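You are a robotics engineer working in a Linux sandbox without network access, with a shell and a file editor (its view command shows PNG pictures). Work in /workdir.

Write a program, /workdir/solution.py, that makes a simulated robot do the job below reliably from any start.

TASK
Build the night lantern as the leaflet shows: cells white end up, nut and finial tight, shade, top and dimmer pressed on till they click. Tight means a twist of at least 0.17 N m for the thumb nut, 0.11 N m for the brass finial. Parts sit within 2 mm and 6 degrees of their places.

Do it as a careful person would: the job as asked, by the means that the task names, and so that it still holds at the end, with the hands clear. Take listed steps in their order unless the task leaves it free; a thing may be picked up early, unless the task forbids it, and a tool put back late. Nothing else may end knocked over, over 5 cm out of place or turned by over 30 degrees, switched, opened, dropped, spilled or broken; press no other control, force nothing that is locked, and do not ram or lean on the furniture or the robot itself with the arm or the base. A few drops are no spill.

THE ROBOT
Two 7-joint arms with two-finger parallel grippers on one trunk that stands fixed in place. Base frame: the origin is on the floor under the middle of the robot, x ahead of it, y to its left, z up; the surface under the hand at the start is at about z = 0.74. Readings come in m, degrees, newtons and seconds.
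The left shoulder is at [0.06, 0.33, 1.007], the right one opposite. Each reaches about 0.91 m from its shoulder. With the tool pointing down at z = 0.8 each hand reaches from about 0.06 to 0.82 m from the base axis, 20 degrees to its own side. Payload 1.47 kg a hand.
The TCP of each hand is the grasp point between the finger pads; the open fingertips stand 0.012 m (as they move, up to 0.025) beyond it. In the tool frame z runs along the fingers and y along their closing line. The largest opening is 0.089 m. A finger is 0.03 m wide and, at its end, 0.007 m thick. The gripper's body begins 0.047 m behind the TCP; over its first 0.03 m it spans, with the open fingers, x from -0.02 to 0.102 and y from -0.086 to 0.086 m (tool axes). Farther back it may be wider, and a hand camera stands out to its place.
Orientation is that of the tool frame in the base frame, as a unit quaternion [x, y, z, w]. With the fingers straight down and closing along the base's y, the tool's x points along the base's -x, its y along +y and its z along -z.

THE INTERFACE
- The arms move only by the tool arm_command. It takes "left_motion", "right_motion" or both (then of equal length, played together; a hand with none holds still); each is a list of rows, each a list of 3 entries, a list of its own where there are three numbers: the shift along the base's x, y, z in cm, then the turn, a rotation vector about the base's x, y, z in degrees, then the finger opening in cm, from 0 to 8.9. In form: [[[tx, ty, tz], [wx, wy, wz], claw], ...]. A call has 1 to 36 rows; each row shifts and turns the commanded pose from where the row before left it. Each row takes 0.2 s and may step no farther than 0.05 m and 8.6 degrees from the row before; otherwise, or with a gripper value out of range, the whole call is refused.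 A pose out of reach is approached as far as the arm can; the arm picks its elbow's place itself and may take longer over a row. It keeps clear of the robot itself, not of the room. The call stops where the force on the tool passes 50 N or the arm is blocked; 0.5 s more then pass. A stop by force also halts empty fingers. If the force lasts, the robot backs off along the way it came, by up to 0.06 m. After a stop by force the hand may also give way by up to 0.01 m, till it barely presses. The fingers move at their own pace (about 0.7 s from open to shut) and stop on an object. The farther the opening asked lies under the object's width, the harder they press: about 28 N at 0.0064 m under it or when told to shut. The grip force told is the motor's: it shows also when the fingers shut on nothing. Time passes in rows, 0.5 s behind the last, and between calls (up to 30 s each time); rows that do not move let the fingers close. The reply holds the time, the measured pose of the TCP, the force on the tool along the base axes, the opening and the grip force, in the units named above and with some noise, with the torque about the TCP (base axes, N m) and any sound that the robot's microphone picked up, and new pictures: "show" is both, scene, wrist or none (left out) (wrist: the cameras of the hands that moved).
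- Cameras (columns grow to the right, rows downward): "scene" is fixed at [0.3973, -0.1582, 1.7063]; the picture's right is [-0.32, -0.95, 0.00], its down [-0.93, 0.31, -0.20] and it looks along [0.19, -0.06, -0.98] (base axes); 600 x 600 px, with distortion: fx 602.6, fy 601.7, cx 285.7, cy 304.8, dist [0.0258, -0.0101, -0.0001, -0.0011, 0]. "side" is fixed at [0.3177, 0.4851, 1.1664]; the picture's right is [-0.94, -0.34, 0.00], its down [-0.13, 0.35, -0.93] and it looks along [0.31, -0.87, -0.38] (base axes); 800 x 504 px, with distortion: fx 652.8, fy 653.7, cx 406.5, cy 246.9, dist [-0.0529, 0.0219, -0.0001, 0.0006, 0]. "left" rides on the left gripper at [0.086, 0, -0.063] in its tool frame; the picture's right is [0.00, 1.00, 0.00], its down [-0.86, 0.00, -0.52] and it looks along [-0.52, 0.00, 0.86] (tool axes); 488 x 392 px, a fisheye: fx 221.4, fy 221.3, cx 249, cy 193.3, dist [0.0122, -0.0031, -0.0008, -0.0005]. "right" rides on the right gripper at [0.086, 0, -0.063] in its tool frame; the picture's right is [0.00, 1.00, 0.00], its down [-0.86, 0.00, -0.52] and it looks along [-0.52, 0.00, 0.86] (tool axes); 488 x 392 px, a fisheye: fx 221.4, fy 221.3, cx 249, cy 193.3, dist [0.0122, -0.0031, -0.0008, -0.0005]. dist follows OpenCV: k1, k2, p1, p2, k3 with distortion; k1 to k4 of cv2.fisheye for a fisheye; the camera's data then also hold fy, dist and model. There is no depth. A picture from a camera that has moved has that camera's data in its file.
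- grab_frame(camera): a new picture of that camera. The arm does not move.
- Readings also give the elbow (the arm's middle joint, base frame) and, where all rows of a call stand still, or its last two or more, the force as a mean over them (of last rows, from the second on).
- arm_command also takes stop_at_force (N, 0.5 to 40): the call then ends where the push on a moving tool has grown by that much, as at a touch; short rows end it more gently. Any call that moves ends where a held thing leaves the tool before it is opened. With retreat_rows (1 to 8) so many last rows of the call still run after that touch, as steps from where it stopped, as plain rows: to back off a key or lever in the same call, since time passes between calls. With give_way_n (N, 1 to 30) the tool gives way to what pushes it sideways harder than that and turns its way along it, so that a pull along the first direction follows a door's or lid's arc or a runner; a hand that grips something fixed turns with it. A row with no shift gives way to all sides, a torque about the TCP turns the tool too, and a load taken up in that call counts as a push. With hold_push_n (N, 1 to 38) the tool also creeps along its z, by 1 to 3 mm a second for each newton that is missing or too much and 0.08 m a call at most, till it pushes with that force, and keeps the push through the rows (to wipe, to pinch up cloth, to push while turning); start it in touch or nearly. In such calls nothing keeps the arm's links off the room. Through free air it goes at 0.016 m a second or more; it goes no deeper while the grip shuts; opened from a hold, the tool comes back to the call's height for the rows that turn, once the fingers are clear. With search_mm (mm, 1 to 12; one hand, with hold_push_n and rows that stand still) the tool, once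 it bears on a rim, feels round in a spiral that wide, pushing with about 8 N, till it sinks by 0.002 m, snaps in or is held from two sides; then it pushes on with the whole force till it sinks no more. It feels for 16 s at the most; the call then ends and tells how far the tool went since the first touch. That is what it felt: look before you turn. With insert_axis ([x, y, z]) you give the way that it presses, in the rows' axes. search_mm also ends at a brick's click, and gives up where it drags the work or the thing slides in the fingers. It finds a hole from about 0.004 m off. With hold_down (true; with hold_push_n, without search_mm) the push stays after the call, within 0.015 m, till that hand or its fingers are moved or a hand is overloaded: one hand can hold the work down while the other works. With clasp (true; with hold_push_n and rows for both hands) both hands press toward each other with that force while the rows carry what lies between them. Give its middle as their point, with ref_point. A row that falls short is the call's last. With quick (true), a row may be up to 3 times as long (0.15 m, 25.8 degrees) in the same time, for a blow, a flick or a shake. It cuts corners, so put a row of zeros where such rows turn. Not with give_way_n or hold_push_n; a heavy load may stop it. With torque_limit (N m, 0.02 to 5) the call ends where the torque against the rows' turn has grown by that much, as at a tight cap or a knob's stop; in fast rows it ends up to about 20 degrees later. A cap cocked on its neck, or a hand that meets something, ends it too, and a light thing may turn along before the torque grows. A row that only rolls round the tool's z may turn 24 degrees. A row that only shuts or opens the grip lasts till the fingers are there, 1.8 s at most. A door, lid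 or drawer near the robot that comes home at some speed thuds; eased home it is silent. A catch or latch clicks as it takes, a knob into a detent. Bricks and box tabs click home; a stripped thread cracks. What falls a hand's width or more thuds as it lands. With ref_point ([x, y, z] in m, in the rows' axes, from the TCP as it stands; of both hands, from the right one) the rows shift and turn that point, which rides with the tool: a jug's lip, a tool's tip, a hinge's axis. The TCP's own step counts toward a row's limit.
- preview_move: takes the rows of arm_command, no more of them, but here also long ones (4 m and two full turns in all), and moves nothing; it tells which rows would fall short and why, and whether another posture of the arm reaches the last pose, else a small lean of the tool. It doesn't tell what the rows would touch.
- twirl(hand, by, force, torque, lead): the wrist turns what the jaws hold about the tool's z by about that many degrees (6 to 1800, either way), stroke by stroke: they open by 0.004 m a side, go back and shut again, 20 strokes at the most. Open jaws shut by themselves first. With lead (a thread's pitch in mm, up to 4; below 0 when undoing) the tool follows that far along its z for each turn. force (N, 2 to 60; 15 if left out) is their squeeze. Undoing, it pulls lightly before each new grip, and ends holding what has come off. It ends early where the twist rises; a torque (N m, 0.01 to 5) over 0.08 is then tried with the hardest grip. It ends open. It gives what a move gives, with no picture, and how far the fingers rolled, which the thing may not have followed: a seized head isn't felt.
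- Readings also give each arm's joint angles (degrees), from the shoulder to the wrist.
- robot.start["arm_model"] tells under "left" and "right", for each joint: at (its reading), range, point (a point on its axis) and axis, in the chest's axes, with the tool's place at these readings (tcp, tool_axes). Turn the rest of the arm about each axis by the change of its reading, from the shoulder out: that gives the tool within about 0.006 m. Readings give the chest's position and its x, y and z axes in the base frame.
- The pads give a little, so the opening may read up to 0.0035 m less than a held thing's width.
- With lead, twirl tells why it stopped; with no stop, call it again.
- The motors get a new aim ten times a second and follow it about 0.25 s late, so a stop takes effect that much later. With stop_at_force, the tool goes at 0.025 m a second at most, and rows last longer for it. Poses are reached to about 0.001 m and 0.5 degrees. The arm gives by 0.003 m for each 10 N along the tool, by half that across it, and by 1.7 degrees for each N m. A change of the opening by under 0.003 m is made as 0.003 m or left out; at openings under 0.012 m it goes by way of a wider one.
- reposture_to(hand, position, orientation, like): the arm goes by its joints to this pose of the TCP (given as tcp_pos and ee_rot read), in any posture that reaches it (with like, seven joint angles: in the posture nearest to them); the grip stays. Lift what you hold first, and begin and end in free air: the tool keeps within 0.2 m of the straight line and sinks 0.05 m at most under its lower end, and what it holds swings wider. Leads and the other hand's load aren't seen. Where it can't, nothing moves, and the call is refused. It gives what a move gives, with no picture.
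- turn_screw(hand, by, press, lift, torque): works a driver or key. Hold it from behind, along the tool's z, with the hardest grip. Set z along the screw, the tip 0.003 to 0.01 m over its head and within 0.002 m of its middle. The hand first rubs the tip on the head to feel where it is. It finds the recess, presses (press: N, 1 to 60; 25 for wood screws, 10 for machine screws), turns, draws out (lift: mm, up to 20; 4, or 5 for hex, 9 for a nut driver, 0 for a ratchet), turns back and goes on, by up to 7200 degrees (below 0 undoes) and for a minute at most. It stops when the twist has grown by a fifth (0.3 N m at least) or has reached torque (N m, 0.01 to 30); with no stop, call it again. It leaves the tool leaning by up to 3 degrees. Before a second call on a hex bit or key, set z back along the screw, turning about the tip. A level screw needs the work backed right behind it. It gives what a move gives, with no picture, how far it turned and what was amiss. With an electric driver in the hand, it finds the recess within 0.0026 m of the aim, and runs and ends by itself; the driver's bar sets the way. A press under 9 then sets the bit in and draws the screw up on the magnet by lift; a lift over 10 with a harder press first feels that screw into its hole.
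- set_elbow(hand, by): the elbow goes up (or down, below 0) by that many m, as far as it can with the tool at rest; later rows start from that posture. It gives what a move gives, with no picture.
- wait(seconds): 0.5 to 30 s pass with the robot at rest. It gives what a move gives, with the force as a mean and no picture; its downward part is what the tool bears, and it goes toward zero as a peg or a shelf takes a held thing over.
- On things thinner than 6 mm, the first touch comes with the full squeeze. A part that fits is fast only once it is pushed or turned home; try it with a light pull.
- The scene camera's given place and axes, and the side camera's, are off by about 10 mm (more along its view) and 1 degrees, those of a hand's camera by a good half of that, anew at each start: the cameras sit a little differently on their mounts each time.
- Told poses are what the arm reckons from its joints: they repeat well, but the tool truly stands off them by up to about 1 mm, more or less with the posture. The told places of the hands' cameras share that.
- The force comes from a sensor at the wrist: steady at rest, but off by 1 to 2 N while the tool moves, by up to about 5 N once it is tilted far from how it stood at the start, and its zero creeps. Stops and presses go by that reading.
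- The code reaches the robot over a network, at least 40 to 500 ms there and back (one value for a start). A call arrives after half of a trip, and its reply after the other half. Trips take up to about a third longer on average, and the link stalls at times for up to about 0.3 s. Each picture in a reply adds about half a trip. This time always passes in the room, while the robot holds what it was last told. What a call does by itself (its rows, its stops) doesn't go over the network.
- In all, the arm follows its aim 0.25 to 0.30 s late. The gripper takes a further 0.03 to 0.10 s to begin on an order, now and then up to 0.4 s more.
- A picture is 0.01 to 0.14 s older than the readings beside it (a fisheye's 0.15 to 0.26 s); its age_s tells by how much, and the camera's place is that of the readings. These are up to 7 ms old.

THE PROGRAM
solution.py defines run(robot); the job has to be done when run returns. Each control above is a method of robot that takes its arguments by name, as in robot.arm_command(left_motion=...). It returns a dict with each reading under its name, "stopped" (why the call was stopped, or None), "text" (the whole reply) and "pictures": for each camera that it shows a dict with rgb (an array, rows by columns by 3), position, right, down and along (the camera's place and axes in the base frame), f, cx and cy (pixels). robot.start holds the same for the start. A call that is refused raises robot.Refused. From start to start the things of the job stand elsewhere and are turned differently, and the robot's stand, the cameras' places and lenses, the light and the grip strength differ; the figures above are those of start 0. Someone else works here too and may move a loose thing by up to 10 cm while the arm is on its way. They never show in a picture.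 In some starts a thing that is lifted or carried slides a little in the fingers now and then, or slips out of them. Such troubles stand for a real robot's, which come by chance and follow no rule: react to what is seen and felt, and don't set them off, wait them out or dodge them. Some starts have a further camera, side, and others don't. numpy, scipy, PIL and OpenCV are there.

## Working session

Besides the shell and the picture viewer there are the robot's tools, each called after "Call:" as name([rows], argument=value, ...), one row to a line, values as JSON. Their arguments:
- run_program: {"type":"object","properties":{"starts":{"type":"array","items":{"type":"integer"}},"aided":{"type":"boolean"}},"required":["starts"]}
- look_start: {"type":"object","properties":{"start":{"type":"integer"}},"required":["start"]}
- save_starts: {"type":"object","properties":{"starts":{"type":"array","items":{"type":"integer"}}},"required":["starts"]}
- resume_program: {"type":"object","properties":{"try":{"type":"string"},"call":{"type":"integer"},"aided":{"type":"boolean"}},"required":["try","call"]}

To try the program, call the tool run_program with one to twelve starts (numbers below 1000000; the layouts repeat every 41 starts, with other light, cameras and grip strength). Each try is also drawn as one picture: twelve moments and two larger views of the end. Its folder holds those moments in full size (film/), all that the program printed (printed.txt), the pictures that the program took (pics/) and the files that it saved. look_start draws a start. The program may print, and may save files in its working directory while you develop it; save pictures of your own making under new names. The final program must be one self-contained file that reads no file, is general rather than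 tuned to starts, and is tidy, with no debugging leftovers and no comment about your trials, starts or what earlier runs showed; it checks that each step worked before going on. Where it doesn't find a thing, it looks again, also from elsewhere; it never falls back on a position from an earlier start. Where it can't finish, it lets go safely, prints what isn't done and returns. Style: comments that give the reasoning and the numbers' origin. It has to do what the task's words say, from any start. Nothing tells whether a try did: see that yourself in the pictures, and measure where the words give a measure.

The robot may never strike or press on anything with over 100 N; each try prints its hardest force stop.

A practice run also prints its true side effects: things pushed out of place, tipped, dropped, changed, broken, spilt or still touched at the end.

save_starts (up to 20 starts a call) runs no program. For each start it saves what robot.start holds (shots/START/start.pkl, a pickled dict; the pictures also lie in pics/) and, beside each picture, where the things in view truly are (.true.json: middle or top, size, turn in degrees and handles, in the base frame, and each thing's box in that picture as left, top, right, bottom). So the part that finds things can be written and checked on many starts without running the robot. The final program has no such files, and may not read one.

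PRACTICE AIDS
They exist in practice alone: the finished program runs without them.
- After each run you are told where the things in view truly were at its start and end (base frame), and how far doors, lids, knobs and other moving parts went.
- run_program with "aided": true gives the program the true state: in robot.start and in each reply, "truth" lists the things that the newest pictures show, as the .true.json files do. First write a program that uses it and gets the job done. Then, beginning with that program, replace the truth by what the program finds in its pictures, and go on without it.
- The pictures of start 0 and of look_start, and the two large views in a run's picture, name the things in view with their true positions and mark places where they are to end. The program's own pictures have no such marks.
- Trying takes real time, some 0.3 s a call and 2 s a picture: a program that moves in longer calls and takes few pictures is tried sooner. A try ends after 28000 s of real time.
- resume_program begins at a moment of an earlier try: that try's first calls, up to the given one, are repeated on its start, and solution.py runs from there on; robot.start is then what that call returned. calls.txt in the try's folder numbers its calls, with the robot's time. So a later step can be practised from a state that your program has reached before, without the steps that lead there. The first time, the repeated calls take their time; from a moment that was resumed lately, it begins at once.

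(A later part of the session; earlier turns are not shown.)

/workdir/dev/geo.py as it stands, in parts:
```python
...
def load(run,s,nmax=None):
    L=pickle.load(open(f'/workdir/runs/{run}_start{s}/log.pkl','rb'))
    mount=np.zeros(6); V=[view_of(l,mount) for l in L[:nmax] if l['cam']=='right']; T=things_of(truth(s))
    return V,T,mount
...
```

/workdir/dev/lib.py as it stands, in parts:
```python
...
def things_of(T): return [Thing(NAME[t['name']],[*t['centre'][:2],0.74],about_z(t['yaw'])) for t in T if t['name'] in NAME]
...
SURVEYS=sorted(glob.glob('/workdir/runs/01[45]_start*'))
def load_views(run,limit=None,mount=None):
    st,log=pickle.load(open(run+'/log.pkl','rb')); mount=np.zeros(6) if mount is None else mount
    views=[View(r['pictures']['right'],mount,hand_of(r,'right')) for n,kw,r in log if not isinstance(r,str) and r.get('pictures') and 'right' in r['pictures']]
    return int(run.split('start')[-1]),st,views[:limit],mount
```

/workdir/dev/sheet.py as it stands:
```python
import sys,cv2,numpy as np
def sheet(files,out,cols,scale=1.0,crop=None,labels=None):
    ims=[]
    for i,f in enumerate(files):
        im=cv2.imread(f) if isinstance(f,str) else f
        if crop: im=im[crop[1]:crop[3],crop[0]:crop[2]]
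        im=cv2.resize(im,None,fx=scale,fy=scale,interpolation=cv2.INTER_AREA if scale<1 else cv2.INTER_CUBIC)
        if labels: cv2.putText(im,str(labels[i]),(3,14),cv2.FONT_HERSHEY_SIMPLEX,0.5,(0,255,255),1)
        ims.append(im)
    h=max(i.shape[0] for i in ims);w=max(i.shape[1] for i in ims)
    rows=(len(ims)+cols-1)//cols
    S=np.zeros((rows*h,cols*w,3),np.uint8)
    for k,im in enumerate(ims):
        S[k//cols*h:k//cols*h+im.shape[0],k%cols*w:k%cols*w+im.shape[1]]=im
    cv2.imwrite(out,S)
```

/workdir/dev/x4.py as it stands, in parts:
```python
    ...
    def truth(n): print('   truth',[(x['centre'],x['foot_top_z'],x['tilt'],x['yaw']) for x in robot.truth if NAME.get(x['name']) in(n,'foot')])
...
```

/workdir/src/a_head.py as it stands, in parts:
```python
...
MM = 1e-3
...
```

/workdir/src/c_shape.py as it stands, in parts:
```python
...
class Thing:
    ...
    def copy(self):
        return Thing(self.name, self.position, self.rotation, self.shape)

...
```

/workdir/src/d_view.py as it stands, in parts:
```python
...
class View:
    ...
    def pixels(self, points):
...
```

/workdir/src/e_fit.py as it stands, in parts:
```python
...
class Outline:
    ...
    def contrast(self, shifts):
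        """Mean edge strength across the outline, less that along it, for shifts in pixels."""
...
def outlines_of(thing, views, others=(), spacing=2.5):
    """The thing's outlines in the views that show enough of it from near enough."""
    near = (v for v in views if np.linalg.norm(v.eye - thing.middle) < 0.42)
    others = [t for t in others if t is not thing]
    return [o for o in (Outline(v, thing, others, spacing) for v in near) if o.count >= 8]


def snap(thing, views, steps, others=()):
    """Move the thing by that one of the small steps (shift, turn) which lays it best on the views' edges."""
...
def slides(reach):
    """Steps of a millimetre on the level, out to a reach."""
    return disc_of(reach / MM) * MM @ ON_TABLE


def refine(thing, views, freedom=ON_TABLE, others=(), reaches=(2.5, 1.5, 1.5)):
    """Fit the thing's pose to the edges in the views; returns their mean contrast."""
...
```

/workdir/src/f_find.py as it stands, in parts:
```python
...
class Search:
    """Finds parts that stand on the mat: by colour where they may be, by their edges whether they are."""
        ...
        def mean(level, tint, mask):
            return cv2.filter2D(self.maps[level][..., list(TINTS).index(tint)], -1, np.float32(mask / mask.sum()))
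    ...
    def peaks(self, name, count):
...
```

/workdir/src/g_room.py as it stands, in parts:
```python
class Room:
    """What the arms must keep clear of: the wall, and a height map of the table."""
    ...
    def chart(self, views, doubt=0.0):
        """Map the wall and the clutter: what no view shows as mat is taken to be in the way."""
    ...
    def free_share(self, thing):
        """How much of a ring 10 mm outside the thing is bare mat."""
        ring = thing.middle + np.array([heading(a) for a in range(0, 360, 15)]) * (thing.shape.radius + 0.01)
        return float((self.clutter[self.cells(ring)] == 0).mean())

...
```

```bash
cd /workdir; cat src/i_motion.py src/j_survey.py dev/x5.py dev/xhead.py dev/logger.py dev/lib.py dev/build.py dev/short.sh dev/showlog.py dev/tagsheet.py; cat /tmp/det.py
```

```text
class Trouble(Exception):
    """A step did not go as planned."""


class NoWay(Trouble):
    """The arm has no way to a pose; it has touched nothing."""


SWIVELS = (50, 62, 38, 74, 26, 10)  # elbow leans to try: inward keeps it off the wall
CARRY_MARGIN = 0.018  # room kept all round on the way from place to place


class Arm:
    """One arm: its readings, its moves, and the check that they touch nothing."""

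    def __init__(self, robot, hand, room):
        self.robot, self.hand, self.room = robot, hand, room
        self.model = Kinematics(robot.start, hand)
        self.mount = np.zeros(6)
        self.other = None
        self.load = None  # what the fingers hold, as a thing in the tool frame
        self.asked = OPEN
        self.read(robot.start)
        # The arm follows its aim in steps of 1 mm and half a degree. Moves are reckoned from
        # the aim, not from the reading, or these errors would add up.
        self.aim, self.aim_axes = self.position, self.axes

    def read(self, reply):
        def value(name):
            return np.array(reply[f"{self.hand}_{name}"], float)
        self.position, self.axes = value("tcp_pos"), Rotation.from_quat(value("ee_rot")).as_matrix()
        self.joints, self.force = value("joint angles"), value("contact_force")
        self.opening = float(value("gripper_width"))

    def call(self, control, **arguments):
        reply = getattr(self.robot, control)(**arguments)
        self.read(reply)
        return reply

    @property
    def side(self):
        return bearing(self.axes[:, 0])

    def carried(self):
        """The load where it is in the room."""
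        return Thing(self.load.name, self.position + self.axes @ self.load.position, self.axes @ self.load.rotation, self.load.shape)

    def take_as_load(self, thing):
        self.load = Thing(thing.name, (thing.position - self.position) @ self.axes, self.axes.T @ thing.rotation, thing.shape)

    # Straight moves

    def rows(self, shift=np.zeros(3), swing=np.zeros(3), step=0.04, still=0, **options):
        """Shift (m) and turn (rad) in equal rows, then stand for `still` rows."""
        count = int(np.ceil(max(np.linalg.norm(shift) / step, np.linalg.norm(swing) / 0.14)))
        rows = [[(shift * 100 / count).tolist(), np.degrees(swing / count).tolist(), self.asked * 100] for _ in range(count)]
        rows += [[[0, 0, 0], [0, 0, 0], self.asked * 100]] * max(still, 0 if rows else 1)
        for first in range(0, len(rows), 36):
            reply = self.call("arm_command", **{f"{self.hand}_motion": rows[first:first + 36]}, **options)
            if reply["stopped"]:
                break
        if not reply["stopped"] and "hold_push_n" not in options:
            self.aim, self.aim_axes = self.aim + shift, turn(swing) @ self.aim_axes
        elif "stop_at_force" in options and not swing.any():  # the aim stays on the line
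            self.aim = self.aim + unit(shift) * (unit(shift) @ (self.position - self.aim))
        else:
            self.aim, self.aim_axes = self.position, self.axes
        return reply

    def move(self, position, axes=None, **options):
        swing = np.zeros(3) if axes is None else rotvec_of(axes @ self.aim_axes.T)
        return self.rows(position - self.aim, swing * (np.linalg.norm(swing) > 1e-6), **options)

    def go(self, position, axes=None, **options):
        """A straight move through free air."""
        stopped = self.move(position, axes, **options)["stopped"]
        if stopped:
            raise Trouble(f"the {self.hand} arm was stopped: {stopped}")

    def grip(self, opening):
        self.asked = float(np.clip(opening, 0, OPEN))
        return self.rows()

    def look(self):
        """A picture from the hand at rest; the still row outlasts the camera's delay."""
        return self.view_in(self.rows(show="wrist"))

    def view_in(self, reply):
        return View(reply["pictures"][self.hand], self.mount, (self.position, self.axes, self.opening))

    # Room to move

    def skin(self, opening):
        points = hand_skin(opening)
        return points if self.load is None else np.vstack([points, self.load.placed(self.load.shape.skin)])

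    def spare(self, joints, opening, margin, without=()):
        """How much more than the margin the arm at these joints has to spare (m)."""
        _, _, position, axes = self.model.forward(joints)
        skin = self.skin(opening) @ axes.T + position
        centres, radii = self.model.balls(joints)
        links = max(margin, 0.02)  # the links' forms are known less well than the hand's
        gaps = [self.room.headroom(skin, margin, without) - (margin if margin >= CARRY_MARGIN else 0),
                self.room.headroom(centres - UP * radii[:, None], 0.05, without) - links,
                skin[:, 1].min() - self.room.wall - margin,
                (centres[:, 1] - radii).min() - self.room.wall - links]
        others, sizes = self.other.model.balls(self.other.joints)
        others, sizes = np.vstack([others, self.other.position - self.other.axes[:, 2] * 0.06]), np.r_[sizes, 0.11]
        mine, radii = np.vstack([centres, position - axes[:, 2] * 0.06]), np.r_[radii, 0.11]
        gaps.append((np.linalg.norm(mine[:, None] - others, axis=-1) - sizes - radii[:, None]).min() - links)
        return min(gaps)

    def postures(self, position, axes, swivels=SWIVELS):
        for swivel in swivels:
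            joints = self.model.solve(position, axes, swivel, self.joints)
            if joints is not None:
                yield joints

    def posture(self, position, axes, margin=CARRY_MARGIN):
        """Joints for a pose with room to spare, or None."""
        return next((q for q in self.postures(position, axes) if self.spare(q, self.asked, margin) >= 0), None)

    def route(self, goal):
        """Postures through which the arm gets to the goal by turning its joints evenly."""
        def spare(joints):
            return self.spare(joints, max(self.asked, self.opening), CARRY_MARGIN)

        def free(a, b):
            count = 2 + int(np.abs(b - a).max() / 3)
            least = min(0, spare(a), spare(b)) - 1 * MM  # a tight end may be left the way it lies
            return all(spare(q) >= least for q in np.linspace(a, b, count + 1)[1:-1])

        if free(self.joints, goal):
            return [goal]
        ends = [self.model.forward(q)[2:] for q in (self.joints, goal)]
        random = np.random.default_rng(0)
        from_here, to_goal = [], []
        for attempt in range(150):
            # Ways by one or two places in between, at first close to the direct one.
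            position, axes = ends[attempt % 2]
            spread = min(0.2, 0.03 + 0.003 * attempt)
            position = position + random.uniform(0, 0.6) * (ends[1 - attempt % 2][0] - position)
            position = position + random.uniform([-1, -0.4 * self.model.inward, 0], [0.4, self.model.inward, 1]) * spread
            via = self.posture(position, tool_axes(bearing(axes[:, 0]) + random.uniform(-600, 600) * spread))
            if via is None:
                continue
            first, last = free(self.joints, via), free(via, goal)
            if first and last:
                return [via, goal]
            for a, b in [(via, q) for q in to_goal[-4:] if first] + [(q, via) for q in from_here[-4:] if last]:
                if free(a, b):
                    return [a, b, goal]
            from_here += [via] * first
            to_goal += [via] * last
        raise NoWay(f"no free way for the {self.hand} arm")

    def travel(self, position, axes, joints=None):
        """Go to a pose by the joints: rows would let the elbow drift toward the wall."""
        joints = self.posture(position, axes) if joints is None else joints
        if joints is None:
            raise NoWay(f"the {self.hand} hand has no room at {position.round(3)}")
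        route = self.route(joints)
        poses = [self.model.forward(q)[2:] for q in route[:-1]] + [(position, axes)]
        for q, (place, tool) in zip(route, poses):
            try:
                reply = self.call("reposture_to", hand=self.hand, position=place.tolist(),
                                  orientation=Rotation.from_matrix(tool).as_quat().tolist(), like=q.tolist())
            except self.robot.Refused as refusal:
                raise NoWay(f"the {self.hand} arm refused a move: {refusal}")
            self.aim, self.aim_axes = (self.position, self.axes) if reply["stopped"] else (place, tool)
            if reply["stopped"]:
                raise Trouble(f"the {self.hand} arm was stopped: {reply['stopped']}")


CAMERA = np.array([0.086, 0.0, -0.063])  # the hand camera in the tool frame, as told


class Scout:
    """Takes the right hand's camera round the table and keeps the room's map up to date."""

    def __init__(self, arm):
        self.arm, self.room = arm, arm.room

    def view_from(self, eye, side, lean=0.0):
        """A picture from `eye` or, where the arm has no room there, from higher up and nearer to the middle."""
        arm, axes = self.arm, tool_axes(side, lean)
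        for retreat in np.arange(0, 0.2, 0.015):
            position = eye + retreat * (unit((self.middle - eye) * [1, 1, 0]) + UP * 0.6) - axes @ CAMERA
            joints = arm.posture(position, axes)
            if joints is not None:
                try:
                    arm.travel(position, axes, joints)
                    return arm.look()
                except NoWay:
                    continue
        return None

    @property
    def middle(self):
        """The middle of the clear part of the mat, between the wall, the leaflet and the other kit."""
        return np.array([self.room.front + 0.355, self.room.wall + 0.34, TABLE_Z])

    def tour(self, spread=1.0):
        """Pictures from all round the kit, looking inward: each spot shows in three or more."""
        middle = self.middle
        for side in (180, 225, 270, 315, 0, 45, 90, 118):  # the wrist cannot turn through 150
            way = heading(side) / np.abs(heading(side)).max() ** 0.5
            view = self.view_from(middle + way * [0.15, 0.21, 0] * spread + UP * 0.25, side, lean=15)
            if view is not None:
                yield view

def job(robot):
    room=Room(); arm=Arm(robot,'right',room); left=Arm(robot,'left',room); arm.other,left.other=left,arm
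    first=[a.view_in(robot.start) for a in(arm,left)]; room.chart(first,0.015)
    left.travel(np.array([0.33,0.42,1.08]),tool_axes(270))
    scout=Scout(arm); views=[]
    for v in scout.tour():
        views.append(v); room.chart(first+views,0.015)
    print(len(views),'views')

np.set_printoptions(precision=2,suppress=True,linewidth=200)
NAME={'lantern foot':'foot','green cell':'cell','battery barrel':'barrel','brass collar':'collar','light plate':'plate','amber filter':'filter','thumb nut':'nut','lantern shade':'shade','lantern top':'top','brass finial':'finial','dimmer cap':'dimmer'}
def things_of(T): return [Thing(NAME[t['name']],[*t['centre'][:2],0.74],about_z(t['yaw'])) for t in T if t['name'] in NAME]
def bundle(views,things,mount,reaches=(3,2,1.5,1.5),view_sd=0.3e-3):
    for reach in reaches:
        n=6+3*len(things)+3*len(views); rows=[]
        for j,v in enumerate(views):
            for i,t in enumerate(things):
                if np.linalg.norm(t.middle-v.eye)>0.4: continue
                o=Outline(v,t,[u for u in things if u is not t])
                if o.count<8: continue
                o.measure(reach); s=o.slopes(); J=np.zeros((o.count,n))
                J[:,:3]=-s@v.told_axes; J[:,3:6]=-np.cross(o.points-v.eye,s)@v.axes
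                J[:,6+3*i:8+3*i]=s[:,:2]
                if t.name=='foot': J[:,8+3*i]=np.cross(o.points-t.middle,s)[:,2]
                k=6+3*len(things)+3*j; J[:,k:k+3]=-s
                rows.append((J,o.residuals(),o.weights))
        J,r,w0=(np.concatenate(x) for x in zip(*rows))
        sd=np.r_[[.01]*3,[.02]*3,np.tile([.01,.01,.1],len(things)),[view_sd]*(3*len(views))]
        off=np.zeros(n); off[6+3*len(things):]=np.concatenate([getattr(v,'off',np.zeros(3)) for v in views])
        x=np.zeros(n);Pm=1/sd**2
        for sc in reach*np.array([1,.7,.5,.5]):
            w=w0/(1+((r-J@x)/sc)**2)**2
            x=np.linalg.solve((J.T*w)@J+np.diag(Pm),(J.T*w)@r-Pm*off)
        mount+=x[:6]
        for i,t in enumerate(things): t.move(np.r_[x[6+3*i:8+3*i],0,0,0,x[8+3*i]])
        for j,v in enumerate(views):
            d=x[6+3*len(things)+3*j:][:3]; v.off=getattr(v,'off',np.zeros(3))+d; v.told_position=v.told_position+d
    return np.sqrt(np.average((r-J@x)**2,weights=w))
def coarse(views,things,mount):
    for it in range(2):
        A=[];b=[]
        for v in views:
            for t in things:
                if t.name not in('foot','barrel','shade','filter','collar','plate','top') or np.linalg.norm(t.middle-v.eye)>0.35: continue
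                o=Outline(v,t,spacing=5)
                if o.count<30: continue
                sh=o.best_shift(0.014/v.scale_at(t.middle)); c=o.points.mean(0); u0=v.pixels(c); Jm=[]
                for k in range(6):
                    mount[k]+=1e-5; Jm.append((v.pixels(c)-u0)/1e-5); mount[k]-=1e-5
                A.append(np.array(Jm).T); b.append(sh)
        A=np.vstack(A);b=np.concatenate(b);x=np.zeros(6)
        for sc in (20,10,5,3,2,2):
            w=1/(1+((b-A@x)/sc)**2); x=np.linalg.solve((A.T*w)@A+np.diag(1/np.array([.01]*3+[.02]*3)**2),(A.T*w)@b)
        mount+=x

def extra(r):
    return [l[:150] for l in r['text'].splitlines() if not l.startswith(('left_','right_','chest','time_s','right joints','left joints','stopped in'))]
def run(robot):
    robot=Logged(robot)
    try: job(robot)
    except Exception: traceback.print_exc()
    robot.save()


import pickle, traceback, time as _time
class Logged:
    """dev only: records calls and replies"""
    def __init__(self, robot):
        self._robot, self.start, self.Refused, self.log = robot, robot.start, robot.Refused, []
        self.truth = robot.start.get('truth'); self.last = robot.start
    def __getattr__(self, name):
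        def call(**kw):
            try: r = getattr(self._robot, name)(**kw)
            except self.Refused as e:
                self.log.append((name, kw, str(e))); raise
            self.log.append((name, kw, r))
            if r.get('truth'): self.truth = r['truth']
            if 'time_s' in r: self.last = r
            return r
        return call
    def save(self):
        pickle.dump((self.start, self.log), open('log.pkl', 'wb'))
import sys,glob; sys.path.insert(0,'/workdir/dev')
from common import *
for _f in sorted(glob.glob('/workdir/src/*.py'),key=lambda f:f.split('/')[-1].replace('c2','cz')):
    exec(compile(open(_f).read(),_f,'exec'))
np.set_printoptions(precision=2,suppress=True,linewidth=200)
NAME={'lantern foot':'foot','green cell':'cell','battery barrel':'barrel','brass collar':'collar','light plate':'plate','amber filter':'filter','thumb nut':'nut','lantern shade':'shade','lantern top':'top','brass finial':'finial','dimmer cap':'dimmer'}
def things_of(T): return [Thing(NAME[t['name']],[*t['centre'][:2],0.74],about_z(t['yaw'])) for t in T if t['name'] in NAME]
def true_wall(s): return [t for t in truth(s) if t['name'] in('anchor winch','foremast')][0]['centre'][1]-0.665
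def hand_of(r,h): return (np.array(r[h+'_tcp_pos']),Rotation.from_quat(r[h+'_ee_rot']).as_matrix(),r[h+'_gripper_width'])
def room_picture(room):
    h=room.heights(0); im=cv2.applyColorMap(np.uint8(np.clip(h/0.28,0,1)**0.5*255),cv2.COLORMAP_VIRIDIS)
    im[:,int((room.wall-room.Y[0])/room.CELL)]=(0,0,255)
    return im[::-1,::-1].copy()
class FakeRobot:
    class Refused(Exception): pass
    def __init__(self,s): self.start=start(s)
SURVEYS=sorted(glob.glob('/workdir/runs/01[45]_start*'))
def load_views(run,limit=None,mount=None):
    st,log=pickle.load(open(run+'/log.pkl','rb')); mount=np.zeros(6) if mount is None else mount
    views=[View(r['pictures']['right'],mount,hand_of(r,'right')) for n,kw,r in log if not isinstance(r,str) and r.get('pictures') and 'right' in r['pictures']]
    return int(run.split('start')[-1]),st,views[:limit],mount
import sys,glob
files=sorted(glob.glob('/workdir/src/*.py'),key=lambda f:f.split('/')[-1].replace('c2','cz'))
upto=sys.argv[1]
files=[f for f in files if f.split('/')[-1][0]<=upto]
s=''.join(open(f).read() for f in files+sys.argv[2:])
open('/workdir/solution.py','w').write(s)
compile(s,'solution.py','exec'); print(len(s.splitlines()),'lines')
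sed -e 's/stopped in row \([0-9]*\) (right hand): the force on the tool changed by as much as was asked; the /TOUCH/; s/stopped in row [0-9]* (right hand): it sank and bears again, or is held from two sides; the co/SANK/; s/the right tool went since the first touch://; s/  */ /g; s/lantern //g' $1
import pickle,sys,numpy as np
from scipy.spatial.transform import Rotation as Rot
np.set_printoptions(precision=2,suppress=True,linewidth=220,sign=' ')
st,log=pickle.load(open(f'/workdir/runs/{sys.argv[1]}/log.pkl','rb'))
a,b=int(sys.argv[2]),int(sys.argv[3]); h=sys.argv[4] if len(sys.argv)>4 else 'right'
prev=st
for i,(n,kw,r) in enumerate(log,1):
    if isinstance(r,str) or 'time_s' not in r:
        if a<=i<=b: print(i,n,r if isinstance(r,str) else '')
        continue
    if a<=i<=b:
        p=np.array(r[h+'_tcp_pos'])*1e3; d=p-np.array(prev[h+'_tcp_pos'])*1e3
        dr=(Rot.from_quat(r[h+'_ee_rot'])*Rot.from_quat(prev[h+'_ee_rot']).inv()).as_rotvec(degrees=True)
        if n=='arm_command' and h+'_motion' in kw:
            m=kw[h+'_motion']; s=np.sum([x[0] for x in m],0)*10.; w=np.sum([x[1] for x in m],0)*1.
            print(i,'rows',len(m),'ask',s,w,'got',d,dr,'at',p,np.array(r[h+'_contact_force']),{k:v for k,v in kw.items() if 'motion' not in k} or '',(r['stopped'] or '')[:20])
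        elif n=='reposture_to': print(i,n,'err',p-np.array(kw['position'])*1e3,'at',p,r[h+'_joint angles'])
        else: print(i,n,kw,'got',d,dr,'at',p)
    prev=r
import sys; sys.path.insert(0,'/workdir/dev')
from common import *
run=sys.argv[1]; pats=sys.argv[2].split(',')
st,log=pickle.load(open(f'/workdir/runs/{run}/log.pkl','rb')); tags=pickle.load(open(f'/workdir/runs/{run}/tags.pkl','rb'))
ims=[];lab=[]
for t,i in tags:
    if any(t.startswith(p) for p in pats):
        im=log[i-1][2]['pictures']['right']['rgb'][90:370,110:390,::-1]
        ims.append(((im/255.)**0.6*255).astype(np.uint8)); lab.append(f'{i} {t}')
sheet(ims,'/workdir/view/a.png',int(sys.argv[3]) if len(sys.argv)>3 else 6,1.1,labels=lab)
import sys; sys.path.insert(0,'/workdir/dev')
from lib import *
import time
M=pickle.load(open('/workdir/dev/mounts.pkl','rb'))
PLAIN=Shape(SHAPES['foot'].solids[0]); ims=[]
for run in SURVEYS:
    s,st,views,mount=load_views(run); T=things_of(truth(s)); room=Room(); room.chart(views); t0=time.time()
    S=Search(room,views); things=[t for n in('foot','barrel','filter') for t,_ in S.peaks(n,1)]
    things[0].shape=PLAIN
    for slack in(0.02,0.008,0): calibrate(views,things,slack)
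    room.chart(views); S=Search(room,views); foot=things[0]
    P=S.parts([t.name for t in T if t.name!='foot'],[foot]); things=[foot]+P
    for _ in range(2): calibrate(views,things)
    room.explain(things)
    e=[min(np.linalg.norm(u.position-t.position) for u in T if u.name==t.name) for t in things]
    print(s,len(things),'err',round(max(e)*1e3,1),'wall',round((room.wall-true_wall(s))*1e3),'mount err',(mount-M[s])*1e3,round(time.time()-t0,1))
    ims.append(room_picture(room))
sheet(ims,'/workdir/view/a.png',4,0.65)
```

```bash
cd /workdir; cat dev/x3.py; echo ------; cat dev/x4.py; cat dev/common.py; ls runs
```

```text
SPEC=dict(cell=(14.4,34,16,35),barrel=(53.6,32,16,35),dimmer=(16.8,4,16,22.5),collar=(60,2,16,68),plate=(54,2,68,87),nut=(24.6,8,76,87),
          filter=(37.7,16,76,82),shade=(48.5,36,76,82),top=(50,6.5,122,128),finial=(25,13,141,148))
def job(robot):
    room=Room(); arm=Arm(robot,'right',room); left=Arm(robot,'left',room); arm.other,left.other=left,arm
    T=robot.start['truth']; room.wall=-0.5
    room.things=things=things_of(T); foot=things[0]
    tags=[]
    def look(tag):
        v=arm.look(); tags.append((tag,len(robot.log))); pickle.dump(tags,open('tags.pkl','wb')); return v
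    left.travel(np.array([0.33,0.42,1.08]),tool_axes(270))
    views=[]
    for x,y,z,side,lean in [(.42,-.33,1.0,180,0),(.62,-.33,0.95,180,15),(.62,-.1,0.98,230,15),(.45,-.05,0.92,280,-10),(.42,-.25,0.9,340,10),(.55,-.3,0.92,30,0),(.6,-.15,0.92,70,10),(.45,-.15,0.92,110,0)]:
        arm.travel(np.array([x,y,z]),tool_axes(side,lean)); views.append(look('survey'))
    coarse(views,things,arm.mount); print('rms',bundle(views,things,arm.mount),arm.mount*1e3)
    local=[]
    for side in (110,20,290,200):
        arm.travel(np.r_[foot.position[:2],0.86],tool_axes(side)); local.append(look('local'))
    print('rms',bundle(views+local,things,arm.mount),arm.mount*1e3)
    refine(foot,local,np.eye(6)[[0,1,2,5]]); print('foot',foot.position*1e3,bearing(foot.rotation[:,0]))
    def tell(tag,r,base=None):
        z=(arm.carried().position-foot.position)*1e3 if arm.load else None
        print('   ',tag,len(robot.log),'t',r['time_s'],'part',z,'F',arm.force,'M',r['right_moment'],'w',round(arm.opening*1e3,1),r['right_grasp_force'],(r['stopped'] or '')[:90].replace('the force on the tool changed by as much as was asked; the c','TOUCH'),extra(r))
    cells=[t for t in things if t.name=='cell']
    order=[(c,SOCKETS[k]) for k,c in enumerate(cells)]+[(next(t for t in things if t.name==n),PIN if n=='dimmer' else np.zeros(3)) for n in('barrel','dimmer','collar','plate','nut','filter','shade','top','finial')]
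    for t,at in order:
        w,tips,seat,entry=np.array(SPEC[t.name])*MM; n=t.name
        print(n,'call',len(robot.log))
        opening=min(OPEN,w+0.012); out=bearing(foot.rotation@at) if at.any() else 20.
        offset={'cell':-7*MM,'dimmer':-5*MM}.get(n,0)
        if n=='collar': out=bearing(foot.rotation@PIN)
        if abs(wrap(out-147))<25:
            if n=='dimmer': out=147+np.sign(wrap(out-147))*26
            else: out+=180; offset=-offset
        arm.grip(opening)
        for attempt in range(2):
            M={}
            for side in range(0,360,15):
                ax=tool_axes(side); p=t.position+UP*(tips+tip_reach(w))-ax[:,0]*offset
                for q in arm.postures(p,ax,(50,)):
                    M[side]=next((m for m in (0.012,0.008,0.005,0.003) if arm.spare(q,opening,m,(t,))>=0),0)
            s1,s2=max(((a,b%360) for a in M for b in(a+90,a-90) if b%360 in M and abs(wrap(a-147)-wrap(b-147))<100),key=lambda k:min(M[k[0]],M[k[1]])*1e4-abs(wrap(k[1]-147)+180*(0)-wrap(out-147))*0.01)
            ax=tool_axes(s1); hover=t.position+UP*(t.shape.height+0.05)-ax[:,0]*0.086
            while arm.posture(hover,ax) is None and hover[2]<1: hover[2]+=0.01; hover+=ax[:,0]*0.005
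            arm.travel(hover,ax); v=look(n+' over'); p0=t.position.copy()
            tt=[x for x in things_of(robot.truth) if x.name==n]; tt=min(tt,key=lambda x:np.linalg.norm(x.position-t.position))
            if np.linalg.norm(tt.position-t.position)<0.003: break
            print('moved!'); t.position=tt.position
        others=[u for u in things if u is not t]
        snap(t,v,0.003,others); c=refine(t,[v],ON_TABLE,others); print('   look',s1,s2,M[s1],M[s2],(t.position-p0)*1e3,c); p0=t.position.copy()
        for k,side in enumerate((s1,s2)):
            ax=tool_axes(side); p=t.position+UP*(tips+tip_reach(w))-ax[:,0]*offset
            arm.travel(p+UP*(t.shape.height-tips+0.025),ax); look(n+' above')
            arm.go(p); look(n+' open')
            r=arm.grip(w-0.007); look(n+' grip')
            t.position=t.position-arm.axes[:,1]*((t.position-arm.position)@arm.axes[:,1]); t.position[2]=0.74
            if k==0: arm.grip(opening); arm.go(p+UP*(t.shape.height-tips+0.025))
        print('   mech - vision',(t.position-p0)*1e3)
        arm.take_as_load(t); things.remove(t); tell('grip',r)
        arm.go(arm.aim+UP*0.08); v=look(n+' held')
        h=arm.carried(); h0=h.position.copy(); c=refine(h,[v],np.c_[arm.axes.T[[0,1]],np.zeros((2,3))]); print('   in hand xy',(h.position-h0)@arm.axes*1e3,c,'load',arm.load.position*1e3)
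        def tcp(z): return foot.placed(at*MM+UP*z)-ax@arm.load.position
        top=foot.shape.height; vs=[]
        for side in ((out+180,out) if abs(wrap(out+180-147))>22 else (out+140,out)):
            ax=tool_axes(side); arm.travel(np.r_[foot.position[:2],tcp(top+0.025)[2]],ax); vs.append(look(n+' stack'))
        p0=foot.position.copy(); c=refine(foot,vs,np.eye(6)[[0,1,5]],[]); print('   foot seen',(foot.position-p0)*1e3,c)
        arm.go(tcp(top+0.025))
        pre=entry+0.003
        arm.go(tcp(pre),step=0.02); v=look(n+' hover'); tell('hover',robot.last)
        end=seat-0.004 if n!='collar' else 0.021
        z=pre
        for tries in range(3):
            r=arm.move(tcp(max(end,entry-0.005)),step=0.001,stop_at_force=2.5); tell('enter',r); look(n+' enter')
            z=(arm.carried().position-foot.position)[2]
            if not r['stopped'] or z<entry-0.003 or n in('nut','finial'): break
            r=arm.rows(still=10,hold_push_n=3,search_mm=3); tell('search',r); look(n+' searched')
            z=(arm.carried().position-foot.position)[2]
            if z<entry-0.0015: break
            arm.go(arm.aim+UP*0.005)
        if z>end+0.006 and n not in('nut','finial'): r=arm.rows(UP*(end-z),step=0.003,stop_at_force=5); tell('down',r)
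        if n in('nut','finial'):
            r=arm.rows(still=5,hold_push_n=3); tell('push',r)
            for k in range(10):
                r=arm.call('twirl',hand='right',by=360,force=15,torque=0.24 if n=='nut' else 0.16,lead=1.5); tell('twirl',r)
                arm.asked=arm.opening; arm.aim,arm.aim_axes=arm.position,arm.axes; look(n+' twirl')
                print('   truth',[(x['centre'],x['foot_top_z'],x['tilt'],x['yaw']) for x in robot.truth if NAME.get(x['name']) in(n,'foot')])
                if 'tight' in r['text'] or 'twist' in r['text'] or r['stopped']: break
        elif n!='collar':
            for f in (6,10,14,18,22,26,30) if n in('shade','top','dimmer') else (4,):
                r=arm.rows(still=6,hold_push_n=f); tell(f'push{f}',r)
                if 'heard' in r['text']: break
        v=look(n+' seated')
        r=arm.grip(w+0.008); tell('open',r); arm.load=None
        foot.shape=foot.shape.joined(SHAPES[n],at*MM+UP*seat)
        arm.go(np.r_[arm.position[:2],0.74+foot.shape.height+0.05]); v=look(n+' done')
        print('   truth',[(x['name'],x['centre'],x['foot_top_z'],x['tilt'],x['yaw']) for x in robot.truth if NAME.get(x['name']) in(n,'foot') and np.linalg.norm(np.array(x['centre'][:2])-foot.position[:2])<0.07])
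------

SPEC=dict(foot=(45.6,21,0,0),barrel=(53.6,32,16,35),collar=(60,2,16,68),plate=(54,2,68,87),nut=(24.6,8,77,87))
def job(robot):
    room=Room(); arm=Arm(robot,'right',room); left=Arm(robot,'left',room); arm.other,left.other=left,arm
    T=robot.start['truth']; room.wall=-0.5
    room.things=things=things_of(T); foot=things[0]
    tags=[]
    def look(tag):
        v=arm.look(); tags.append((tag,len(robot.log))); pickle.dump(tags,open('tags.pkl','wb')); return v
    def tell(tag,r,base=None):
        z=(arm.carried().position-foot.position)*1e3 if arm.load else None
        print('   ',tag,len(robot.log),'t',r['time_s'],'part',z,'F',arm.force,'M',r['right_moment'],'w',round(arm.opening*1e3,1),r['right_grasp_force'],(r['stopped'] or '')[:90].replace('the force on the tool changed by as much as was asked; the c','TOUCH'),extra(r))
    def truth(n): print('   truth',[(x['centre'],x['foot_top_z'],x['tilt'],x['yaw']) for x in robot.truth if NAME.get(x['name']) in(n,'foot')])
    left.travel(np.array([0.33,0.42,1.08]),tool_axes(270))
    views=[]
    for x,y,z,side,lean in [(.42,-.33,1.0,180,0),(.62,-.1,0.98,230,15),(.45,-.05,0.92,280,-10),(.42,-.25,0.9,340,10),(.55,-.3,0.92,30,0),(.45,-.15,0.92,110,0)]:
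        arm.travel(np.array([x,y,z]),tool_axes(side,lean)); views.append(look('survey'))
    coarse(views,things,arm.mount); print('rms',bundle(views,things,arm.mount),arm.mount*1e3)
    def over(t,ax):
        hover=t.position+UP*(t.shape.height+0.05+(0.03 if arm.load else 0))-ax[:,0]*0.086
        while arm.posture(hover,ax) is None and hover[2]<1: hover[2]+=0.01; hover+=ax[:,0]*0.005
        arm.travel(hover,ax); v=look(t.name+' over')
        others=[u for u in things if u is not t]; p0=t.position.copy()
        snap(t,v,0.003,others); c=refine(t,[v],ON_TABLE_TURNING if t is foot else ON_TABLE,others); print('   look',t.name,(t.position-p0)*1e3,c)
    def pick(t):
        w,tips,seat,entry=np.array(SPEC[t.name])*MM; opening=w+0.012; arm.grip(opening); ax=tool_axes(20)
        p=t.position+UP*(tips+tip_reach(w))
        for m,side in [(m,s) for m in (0.012,0.008,0.004) for s in (20,35,5,50,350,65,335,80,320,95,305,110,290)]:
            ax=tool_axes(side)
            if any(arm.spare(q,opening,m,(t,))>=0 for q in arm.postures(p,ax,(50,))): break
        if t.name=='nut': side=110; ax=tool_axes(side)
        print('   side',side,m)
        over(t,ax); p=t.position+UP*(tips+tip_reach(w))
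        pre=p+UP*(t.shape.height-tips+0.025)
        while arm.posture(pre,ax) is None and pre[2]<1: pre[2]+=0.01
        q=arm.posture(pre,ax); print('   spare',arm.spare(arm.model.follow(q,p,ax)[-1],opening,0.003,(t,)))
        arm.travel(pre,ax); arm.go(p); r=arm.grip(0)
        t.position=t.position-arm.axes[:,1]*((t.position-arm.position)@arm.axes[:,1]); t.position[2]=0.74
        arm.take_as_load(t); things.remove(t); tell('grip',r); arm.go(arm.aim+UP*0.08); look(t.name+' held'); tell('held',robot.last)
    def put(p):
        arm.travel(p+UP*0.08-ax@arm.load.position,ax); arm.go(arm.aim-UP*0.074); r=arm.rows(-UP*0.01,step=0.0015,stop_at_force=4); tell('put',r)
        t=arm.carried(); t.position[2]=0.74; t.rotation=about_z(bearing(t.rotation[:,0])); things.append(t); arm.grip(arm.opening+0.012); arm.load=None; arm.go(arm.aim+UP*0.1); return t
    ax=tool_axes(20)
    def tcp(z,off=(0,0)): return foot.position+UP*z-ax@arm.load.position+ax@np.r_[off,0]*MM
    def tilt():
        v=look('tilt'); h=arm.carried(); h0=h.copy(); F=np.vstack([np.c_[arm.axes.T[[0,2]],np.zeros((2,3))],np.r_[0,0,0,arm.axes[:,1]]])
        c=refine(h,[v],F,[],(4,3,2,1.5,1.5)); print('   in hand',(h.middle-h0.middle)@arm.axes*1e3,'tilt',np.degrees(rotvec_of(h.rotation@h0.rotation.T))@arm.axes,c)
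    def zz(): return (arm.carried().position-foot.position)[2]
    for n,offs in (('barrel',[(0,0)]),('plate',[(0,0)]),('nut',[(1.5,1)])):
        w,tips,seat,entry=np.array(SPEC[n])*MM; t=next(t for t in things if t.name==n); print(n); pick(t); over(foot,ax)
        arm.travel(tcp(0.115),ax)
        for k,off in enumerate(offs):
            print('  offset',off)
            arm.go(tcp(entry+0.003,off),ax,step=0.02); tilt()
            r=arm.move(tcp(entry-0.004,off),step=0.001,stop_at_force=2.5); tell('enter',r); tilt()
            r=arm.rows(still=3,hold_push_n=3); tell('push',r); tilt()
            if zz()>entry-0.003 or n=='collar' and zz()>entry-0.012:
                r=arm.rows(still=10,hold_push_n=3,search_mm=3); tell('search',r); tilt()
            if k<len(offs)-1:
                if zz()>0.045: r=arm.rows(UP*(0.045-zz()),step=0.002,stop_at_force=5); tell('down',r); tilt()
                arm.go(arm.aim+UP*(entry+0.008-zz()),step=0.01)
        truth(n)
        if n!='nut':
            end=0.021 if n=='collar' else seat-0.003
            if zz()>end+0.004: r=arm.rows(UP*(end-zz()),step=0.003,stop_at_force=5); tell('down',r)
            arm.grip(w+0.008); arm.load=None; foot.shape=foot.shape.joined(SHAPES[n],UP*seat); arm.go(np.r_[arm.position[:2],0.88])
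    def roll(deg,step=23,**kw):
        n=int(np.ceil(abs(deg)/step)); z=arm.axes[:,2]
        r=arm.call('arm_command',right_motion=[[[0,0,0],(z*deg/n).tolist(),arm.asked*100]]*n,**kw); arm.aim,arm.aim_axes=arm.position,arm.axes
        print('      q',arm.joints,'swivel',round(arm.model.swivel(arm.model.forward(arm.joints)[0])),'tilt',round(angle_between(arm.axes[:,2],-UP),1)); return r
    print(arm.joints)
    tell('pull',arm.rows(UP*0.002,step=0.0007,stop_at_force=3)); tell('push',arm.rows(still=5,hold_push_n=3)); tell('roll',roll(165-arm.joints[6],hold_push_n=3,torque_limit=0.12))
    tell('pull',arm.rows(UP*0.004,step=0.0007,stop_at_force=3))
    for k in range(9):
        tell('open',arm.grip(w+0.008))
        tell('back',roll(-160-arm.joints[6]))
        tell('shut',arm.grip(0))
        r=roll(320,torque_limit=0.12,**({'hold_push_n':3} if k%2==0 else {})); tell('roll',r)
        if r['stopped']: break
    look('stop'); truth('nut')
    arm.grip(w+0.008); roll(-100-arm.joints[6]); tell('zero',arm.rows(still=4)); arm.grip(0)
    for k in range(14):
        roll(5); r=arm.rows(still=3); tell('step',r); 
        if k%3==2: look('step'); truth('nut')
        if abs(r['right_moment'][2])>0.3: break
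    for k in range(8):
        r=roll(5,step=1,hold_push_n=12); tell('pstep',r); r=arm.rows(still=3); tell('rest',r)
        if k%2: look('step'); truth('nut')
        if abs(r['right_moment'][2])>0.33: break
    arm.grip(w+0.008); arm.go(arm.aim+UP*0.05)
import numpy as np, cv2, pickle, json, glob, sys
sys.path.insert(0,'/workdir/dev')
from sheet import sheet
from scipy.spatial.transform import Rotation as Rot
def truth(s):
    T={}
    for f in glob.glob(f'/workdir/shots/{s}/pics/*.true.json'):
        for t in json.load(open(f))['things']: T[(t['name'],tuple(t['centre']))]=t
    return list(T.values())
def start(s): return pickle.load(open(f'/workdir/shots/{s}/start.pkl','rb'))
def project(p,X,pos=None,R=None):
    R=np.array([p['right'],p['down'],p['along']]).T if R is None else R
    pos=p['position'] if pos is None else pos
    c=(np.asarray(X)-pos)@R; d=p['dist']
    if p['model']=='fisheye':
        r=np.hypot(c[...,0],c[...,1])+1e-12; t=np.arctan2(r,c[...,2]); t2=t*t
        s=t*(1+t2*(d[0]+t2*(d[1]+t2*(d[2]+t2*d[3]))))/r
        x,y=c[...,0]*s,c[...,1]*s
    else:
        a,b=c[...,0]/c[...,2],c[...,1]/c[...,2]; r2=a*a+b*b; k=1+r2*(d[0]+r2*(d[1]+r2*d[4]))
        x=a*k+2*d[2]*a*b+d[3]*(r2+2*a*a); y=b*k+d[2]*(r2+2*b*b)+2*d[3]*a*b
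    return np.stack([p['f']*x+p['cx'],p['fy']*y+p['cy']],-1)
def ortho(p,z=0.74,x0=0.2,x1=1.1,y0=-0.7,y1=0.35,res=0.002):
    xs=np.arange(x1,x0,-res); ys=np.arange(y1,y0,-res)
    X=np.stack(np.broadcast_arrays(xs[:,None],ys[None,:],z),-1)
    uv=project(p,X).astype(np.float32)
    return cv2.remap(p['rgb'],uv[...,0],uv[...,1],cv2.INTER_LINEAR),xs,ys
003_start0
004_start10
004_start19
004_start26
005_start16
006_start16
007_start19
008_start19
009_start19
010_start11
010_start16
010_start18
011_start18
012_start18
013_start18
014_start17
014_start2
014_start6
014_start8
015_start13
015_start14
015_start20
015_start24
015_start25
015_start27
015_start28
```

View /workdir/start0/pics/000_scene.png

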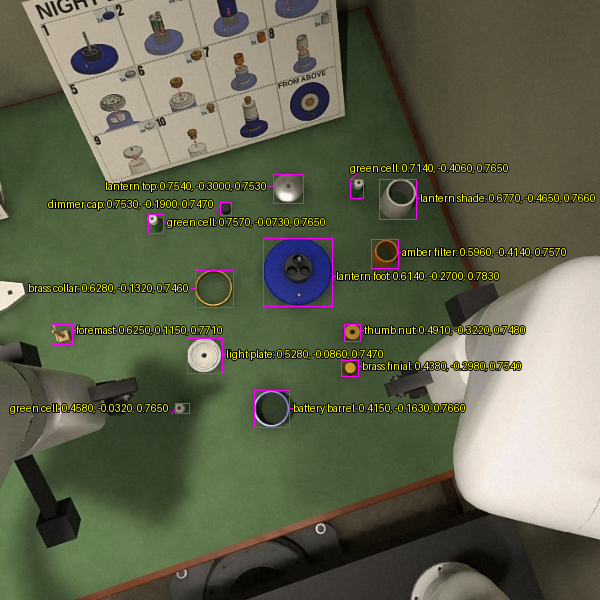

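```bash
cd /workdir; cat > /tmp/dim.py <<'E'
import sys; sys.path.insert(0,'/workdir/dev')
from lib import *
M=pickle.load(open('/workdir/dev/mounts.pkl','rb'))
for run in SURVEYS:
    s,st,views,mount=load_views(run); mount+=M[s]; T=things_of(truth(s)); room=Room(); room.chart(views)
    S=Search(room,views); d=[t for t in T if t.name=='dimmer'][0]; foot=[t for t in T if t.name=='foot']
    out=[]
    for k,(t,l) in enumerate(S.peaks('dimmer',9)):
        snap(t,views,slides(5*MM)); c=refine(t,views,others=foot)
        cs=sorted([o.contrast(np.zeros((1,2)))[0] for o in outlines_of(t,views,foot)])[::-1]
        near=min(T,key=lambda u:np.linalg.norm(u.position-t.position)); e=np.linalg.norm(near.position-t.position)
        out.append(f"{near.name if e<near.shape.radius+0.01 else '??'}:{l:.2f}/{c:.2f}/{np.mean(cs[:3]) if cs else 0:.2f}/{room.free_share(t):.1f}")
    print(s,' '.join(out))
E
python3 /tmp/dim.py
```

```text
17 ??:0.83/0.15/0.16/1.0 ??:0.64/0.15/0.14/0.6 ??:0.63/0.08/0.09/0.8 dimmer:0.63/0.30/0.36/1.0 ??:0.55/0.07/0.05/0.7 ??:0.54/0.01/0.01/0.3 ??:0.54/-0.02/-0.01/0.5 ??:0.53/0.06/0.05/0.5 ??:0.53/0.07/0.07/0.5
2 ??:0.82/0.14/0.14/1.0 ??:0.67/0.09/0.09/0.6 ??:0.64/0.13/0.13/0.5 dimmer:0.59/0.29/0.33/1.0 ??:0.53/-0.02/-0.03/0.0 ??:0.53/0.04/0.06/0.4 ??:0.52/0.05/0.07/0.6 ??:0.51/0.08/0.07/0.7 ??:0.51/-0.01/-0.02/0.0
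6 ??:0.82/0.14/0.14/1.0 ??:0.73/0.13/0.14/0.5 ??:0.67/0.13/0.12/0.6 dimmer:0.64/0.31/0.31/0.7 ??:0.53/0.08/0.08/0.4 ??:0.53/-0.02/-0.03/0.3 ??:0.52/0.05/0.06/0.7 ??:0.52/0.00/0.00/0.6 ??:0.52/-0.03/-0.04/0.0
8 ??:0.80/0.15/0.15/1.0 ??:0.69/0.11/0.11/0.6 ??:0.68/0.01/0.01/0.4 dimmer:0.66/0.34/0.38/1.0 ??:0.56/0.11/0.11/0.8 ??:0.53/0.07/0.01/0.7 ??:0.53/0.08/0.08/0.4 ??:0.52/-0.02/-0.00/0.4 ??:0.52/-0.01/-0.01/0.3
13 ??:0.81/0.14/0.15/1.0 dimmer:0.80/0.31/0.33/1.0 ??:0.66/0.14/0.13/0.6 ??:0.63/0.10/0.10/0.8 ??:0.55/0.03/0.03/0.7 ??:0.55/0.01/-0.00/0.4 ??:0.54/0.11/0.11/0.4 ??:0.54/-0.04/-0.04/0.4 ??:0.53/0.04/0.05/0.6
14 ??:0.79/0.14/0.14/1.0 ??:0.74/0.14/0.14/0.5 ??:0.68/0.17/0.16/0.6 ??:0.54/-0.07/-0.07/0.0 ??:0.54/0.01/-0.00/0.3 ??:0.54/-0.00/0.01/0.0 ??:0.53/0.00/0.01/0.6 ??:0.52/0.08/0.08/0.7 ??:0.51/0.04/0.05/0.7
20 ??:0.81/0.14/0.15/1.0 ??:0.63/0.10/0.10/0.7 ??:0.59/0.13/0.12/0.6 dimmer:0.56/0.26/0.35/1.0 ??:0.54/-0.08/-0.09/0.0 ??:0.54/0.22/0.21/0.6 ??:0.54/-0.04/-0.05/0.2 ??:0.53/-0.05/-0.05/0.0 ??:0.53/0.11/0.10/0.4
24 dimmer:0.80/0.37/0.38/1.0 ??:0.80/0.14/0.14/1.0 ??:0.72/0.07/0.08/0.7 ??:0.56/0.00/0.00/0.4 ??:0.55/0.12/0.12/0.6 ??:0.54/0.06/0.05/0.4 ??:0.54/0.00/0.00/0.4 ??:0.54/0.09/0.08/0.7 ??:0.53/-0.03/-0.03/0.3
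25 dimmer:0.84/0.36/0.36/1.0 ??:0.82/0.15/0.16/1.0 ??:0.66/0.12/0.11/0.7 ??:0.60/0.10/0.10/0.6 ??:0.57/0.11/0.12/0.7 ??:0.55/0.03/0.05/1.0 ??:0.54/-0.03/-0.03/0.3 ??:0.53/0.08/0.08/0.4 ??:0.52/-0.09/-0.10/0.2
27 dimmer:0.80/0.34/0.36/1.0 ??:0.80/0.15/0.16/1.0 ??:0.73/0.05/0.06/0.6 ??:0.55/0.08/0.07/0.7 ??:0.54/-0.03/-0.03/0.7 ??:0.54/-0.03/-0.03/0.5 ??:0.53/0.07/0.06/0.4 ??:0.53/0.08/0.08/0.7 ??:0.53/0.11/0.11/0.8
28 ??:0.82/0.12/0.13/1.0 ??:0.80/0.09/0.11/0.4 dimmer:0.79/0.24/0.27/1.0 ??:0.60/0.08/0.04/0.6 ??:0.52/0.07/0.07/0.7 ??:0.52/-0.01/-0.00/0.5 ??:0.51/-0.00/0.04/0.5 ??:0.51/0.00/0.00/0.4 ??:0.51/-0.04/-0.03/0.4
```

```bash
cd /workdir; cat > /tmp/dim2.py <<'E'
import sys; sys.path.insert(0,'/workdir/dev')
from lib import *
M=pickle.load(open('/workdir/dev/mounts.pkl','rb')); ims=[]
for run in [r for r in SURVEYS if r.endswith(('t14','t20','t24','t17'))]:
    s,st,views,mount=load_views(run); mount+=M[s]; T=things_of(truth(s))
    d=[t for t in T if t.name=='dimmer'][0]; print(s,d.position)
    for v in views:
        u=v.pixels(d.middle); im=cv2.getRectSubPix(np.uint8(v.rgb),(50,50),tuple(map(float,np.clip(u,0,480))))
        ims.append(im[...,::-1].copy())
sheet(ims,'/workdir/view/a.png',8,2.4)
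E
python3 /tmp/dim2.py
```

```text
17 [ 0.66 -0.27  0.74]
14 [ 0.53 -0.11  0.74]
20 [ 0.6  -0.14  0.74]
24 [ 0.78 -0.35  0.74]
```

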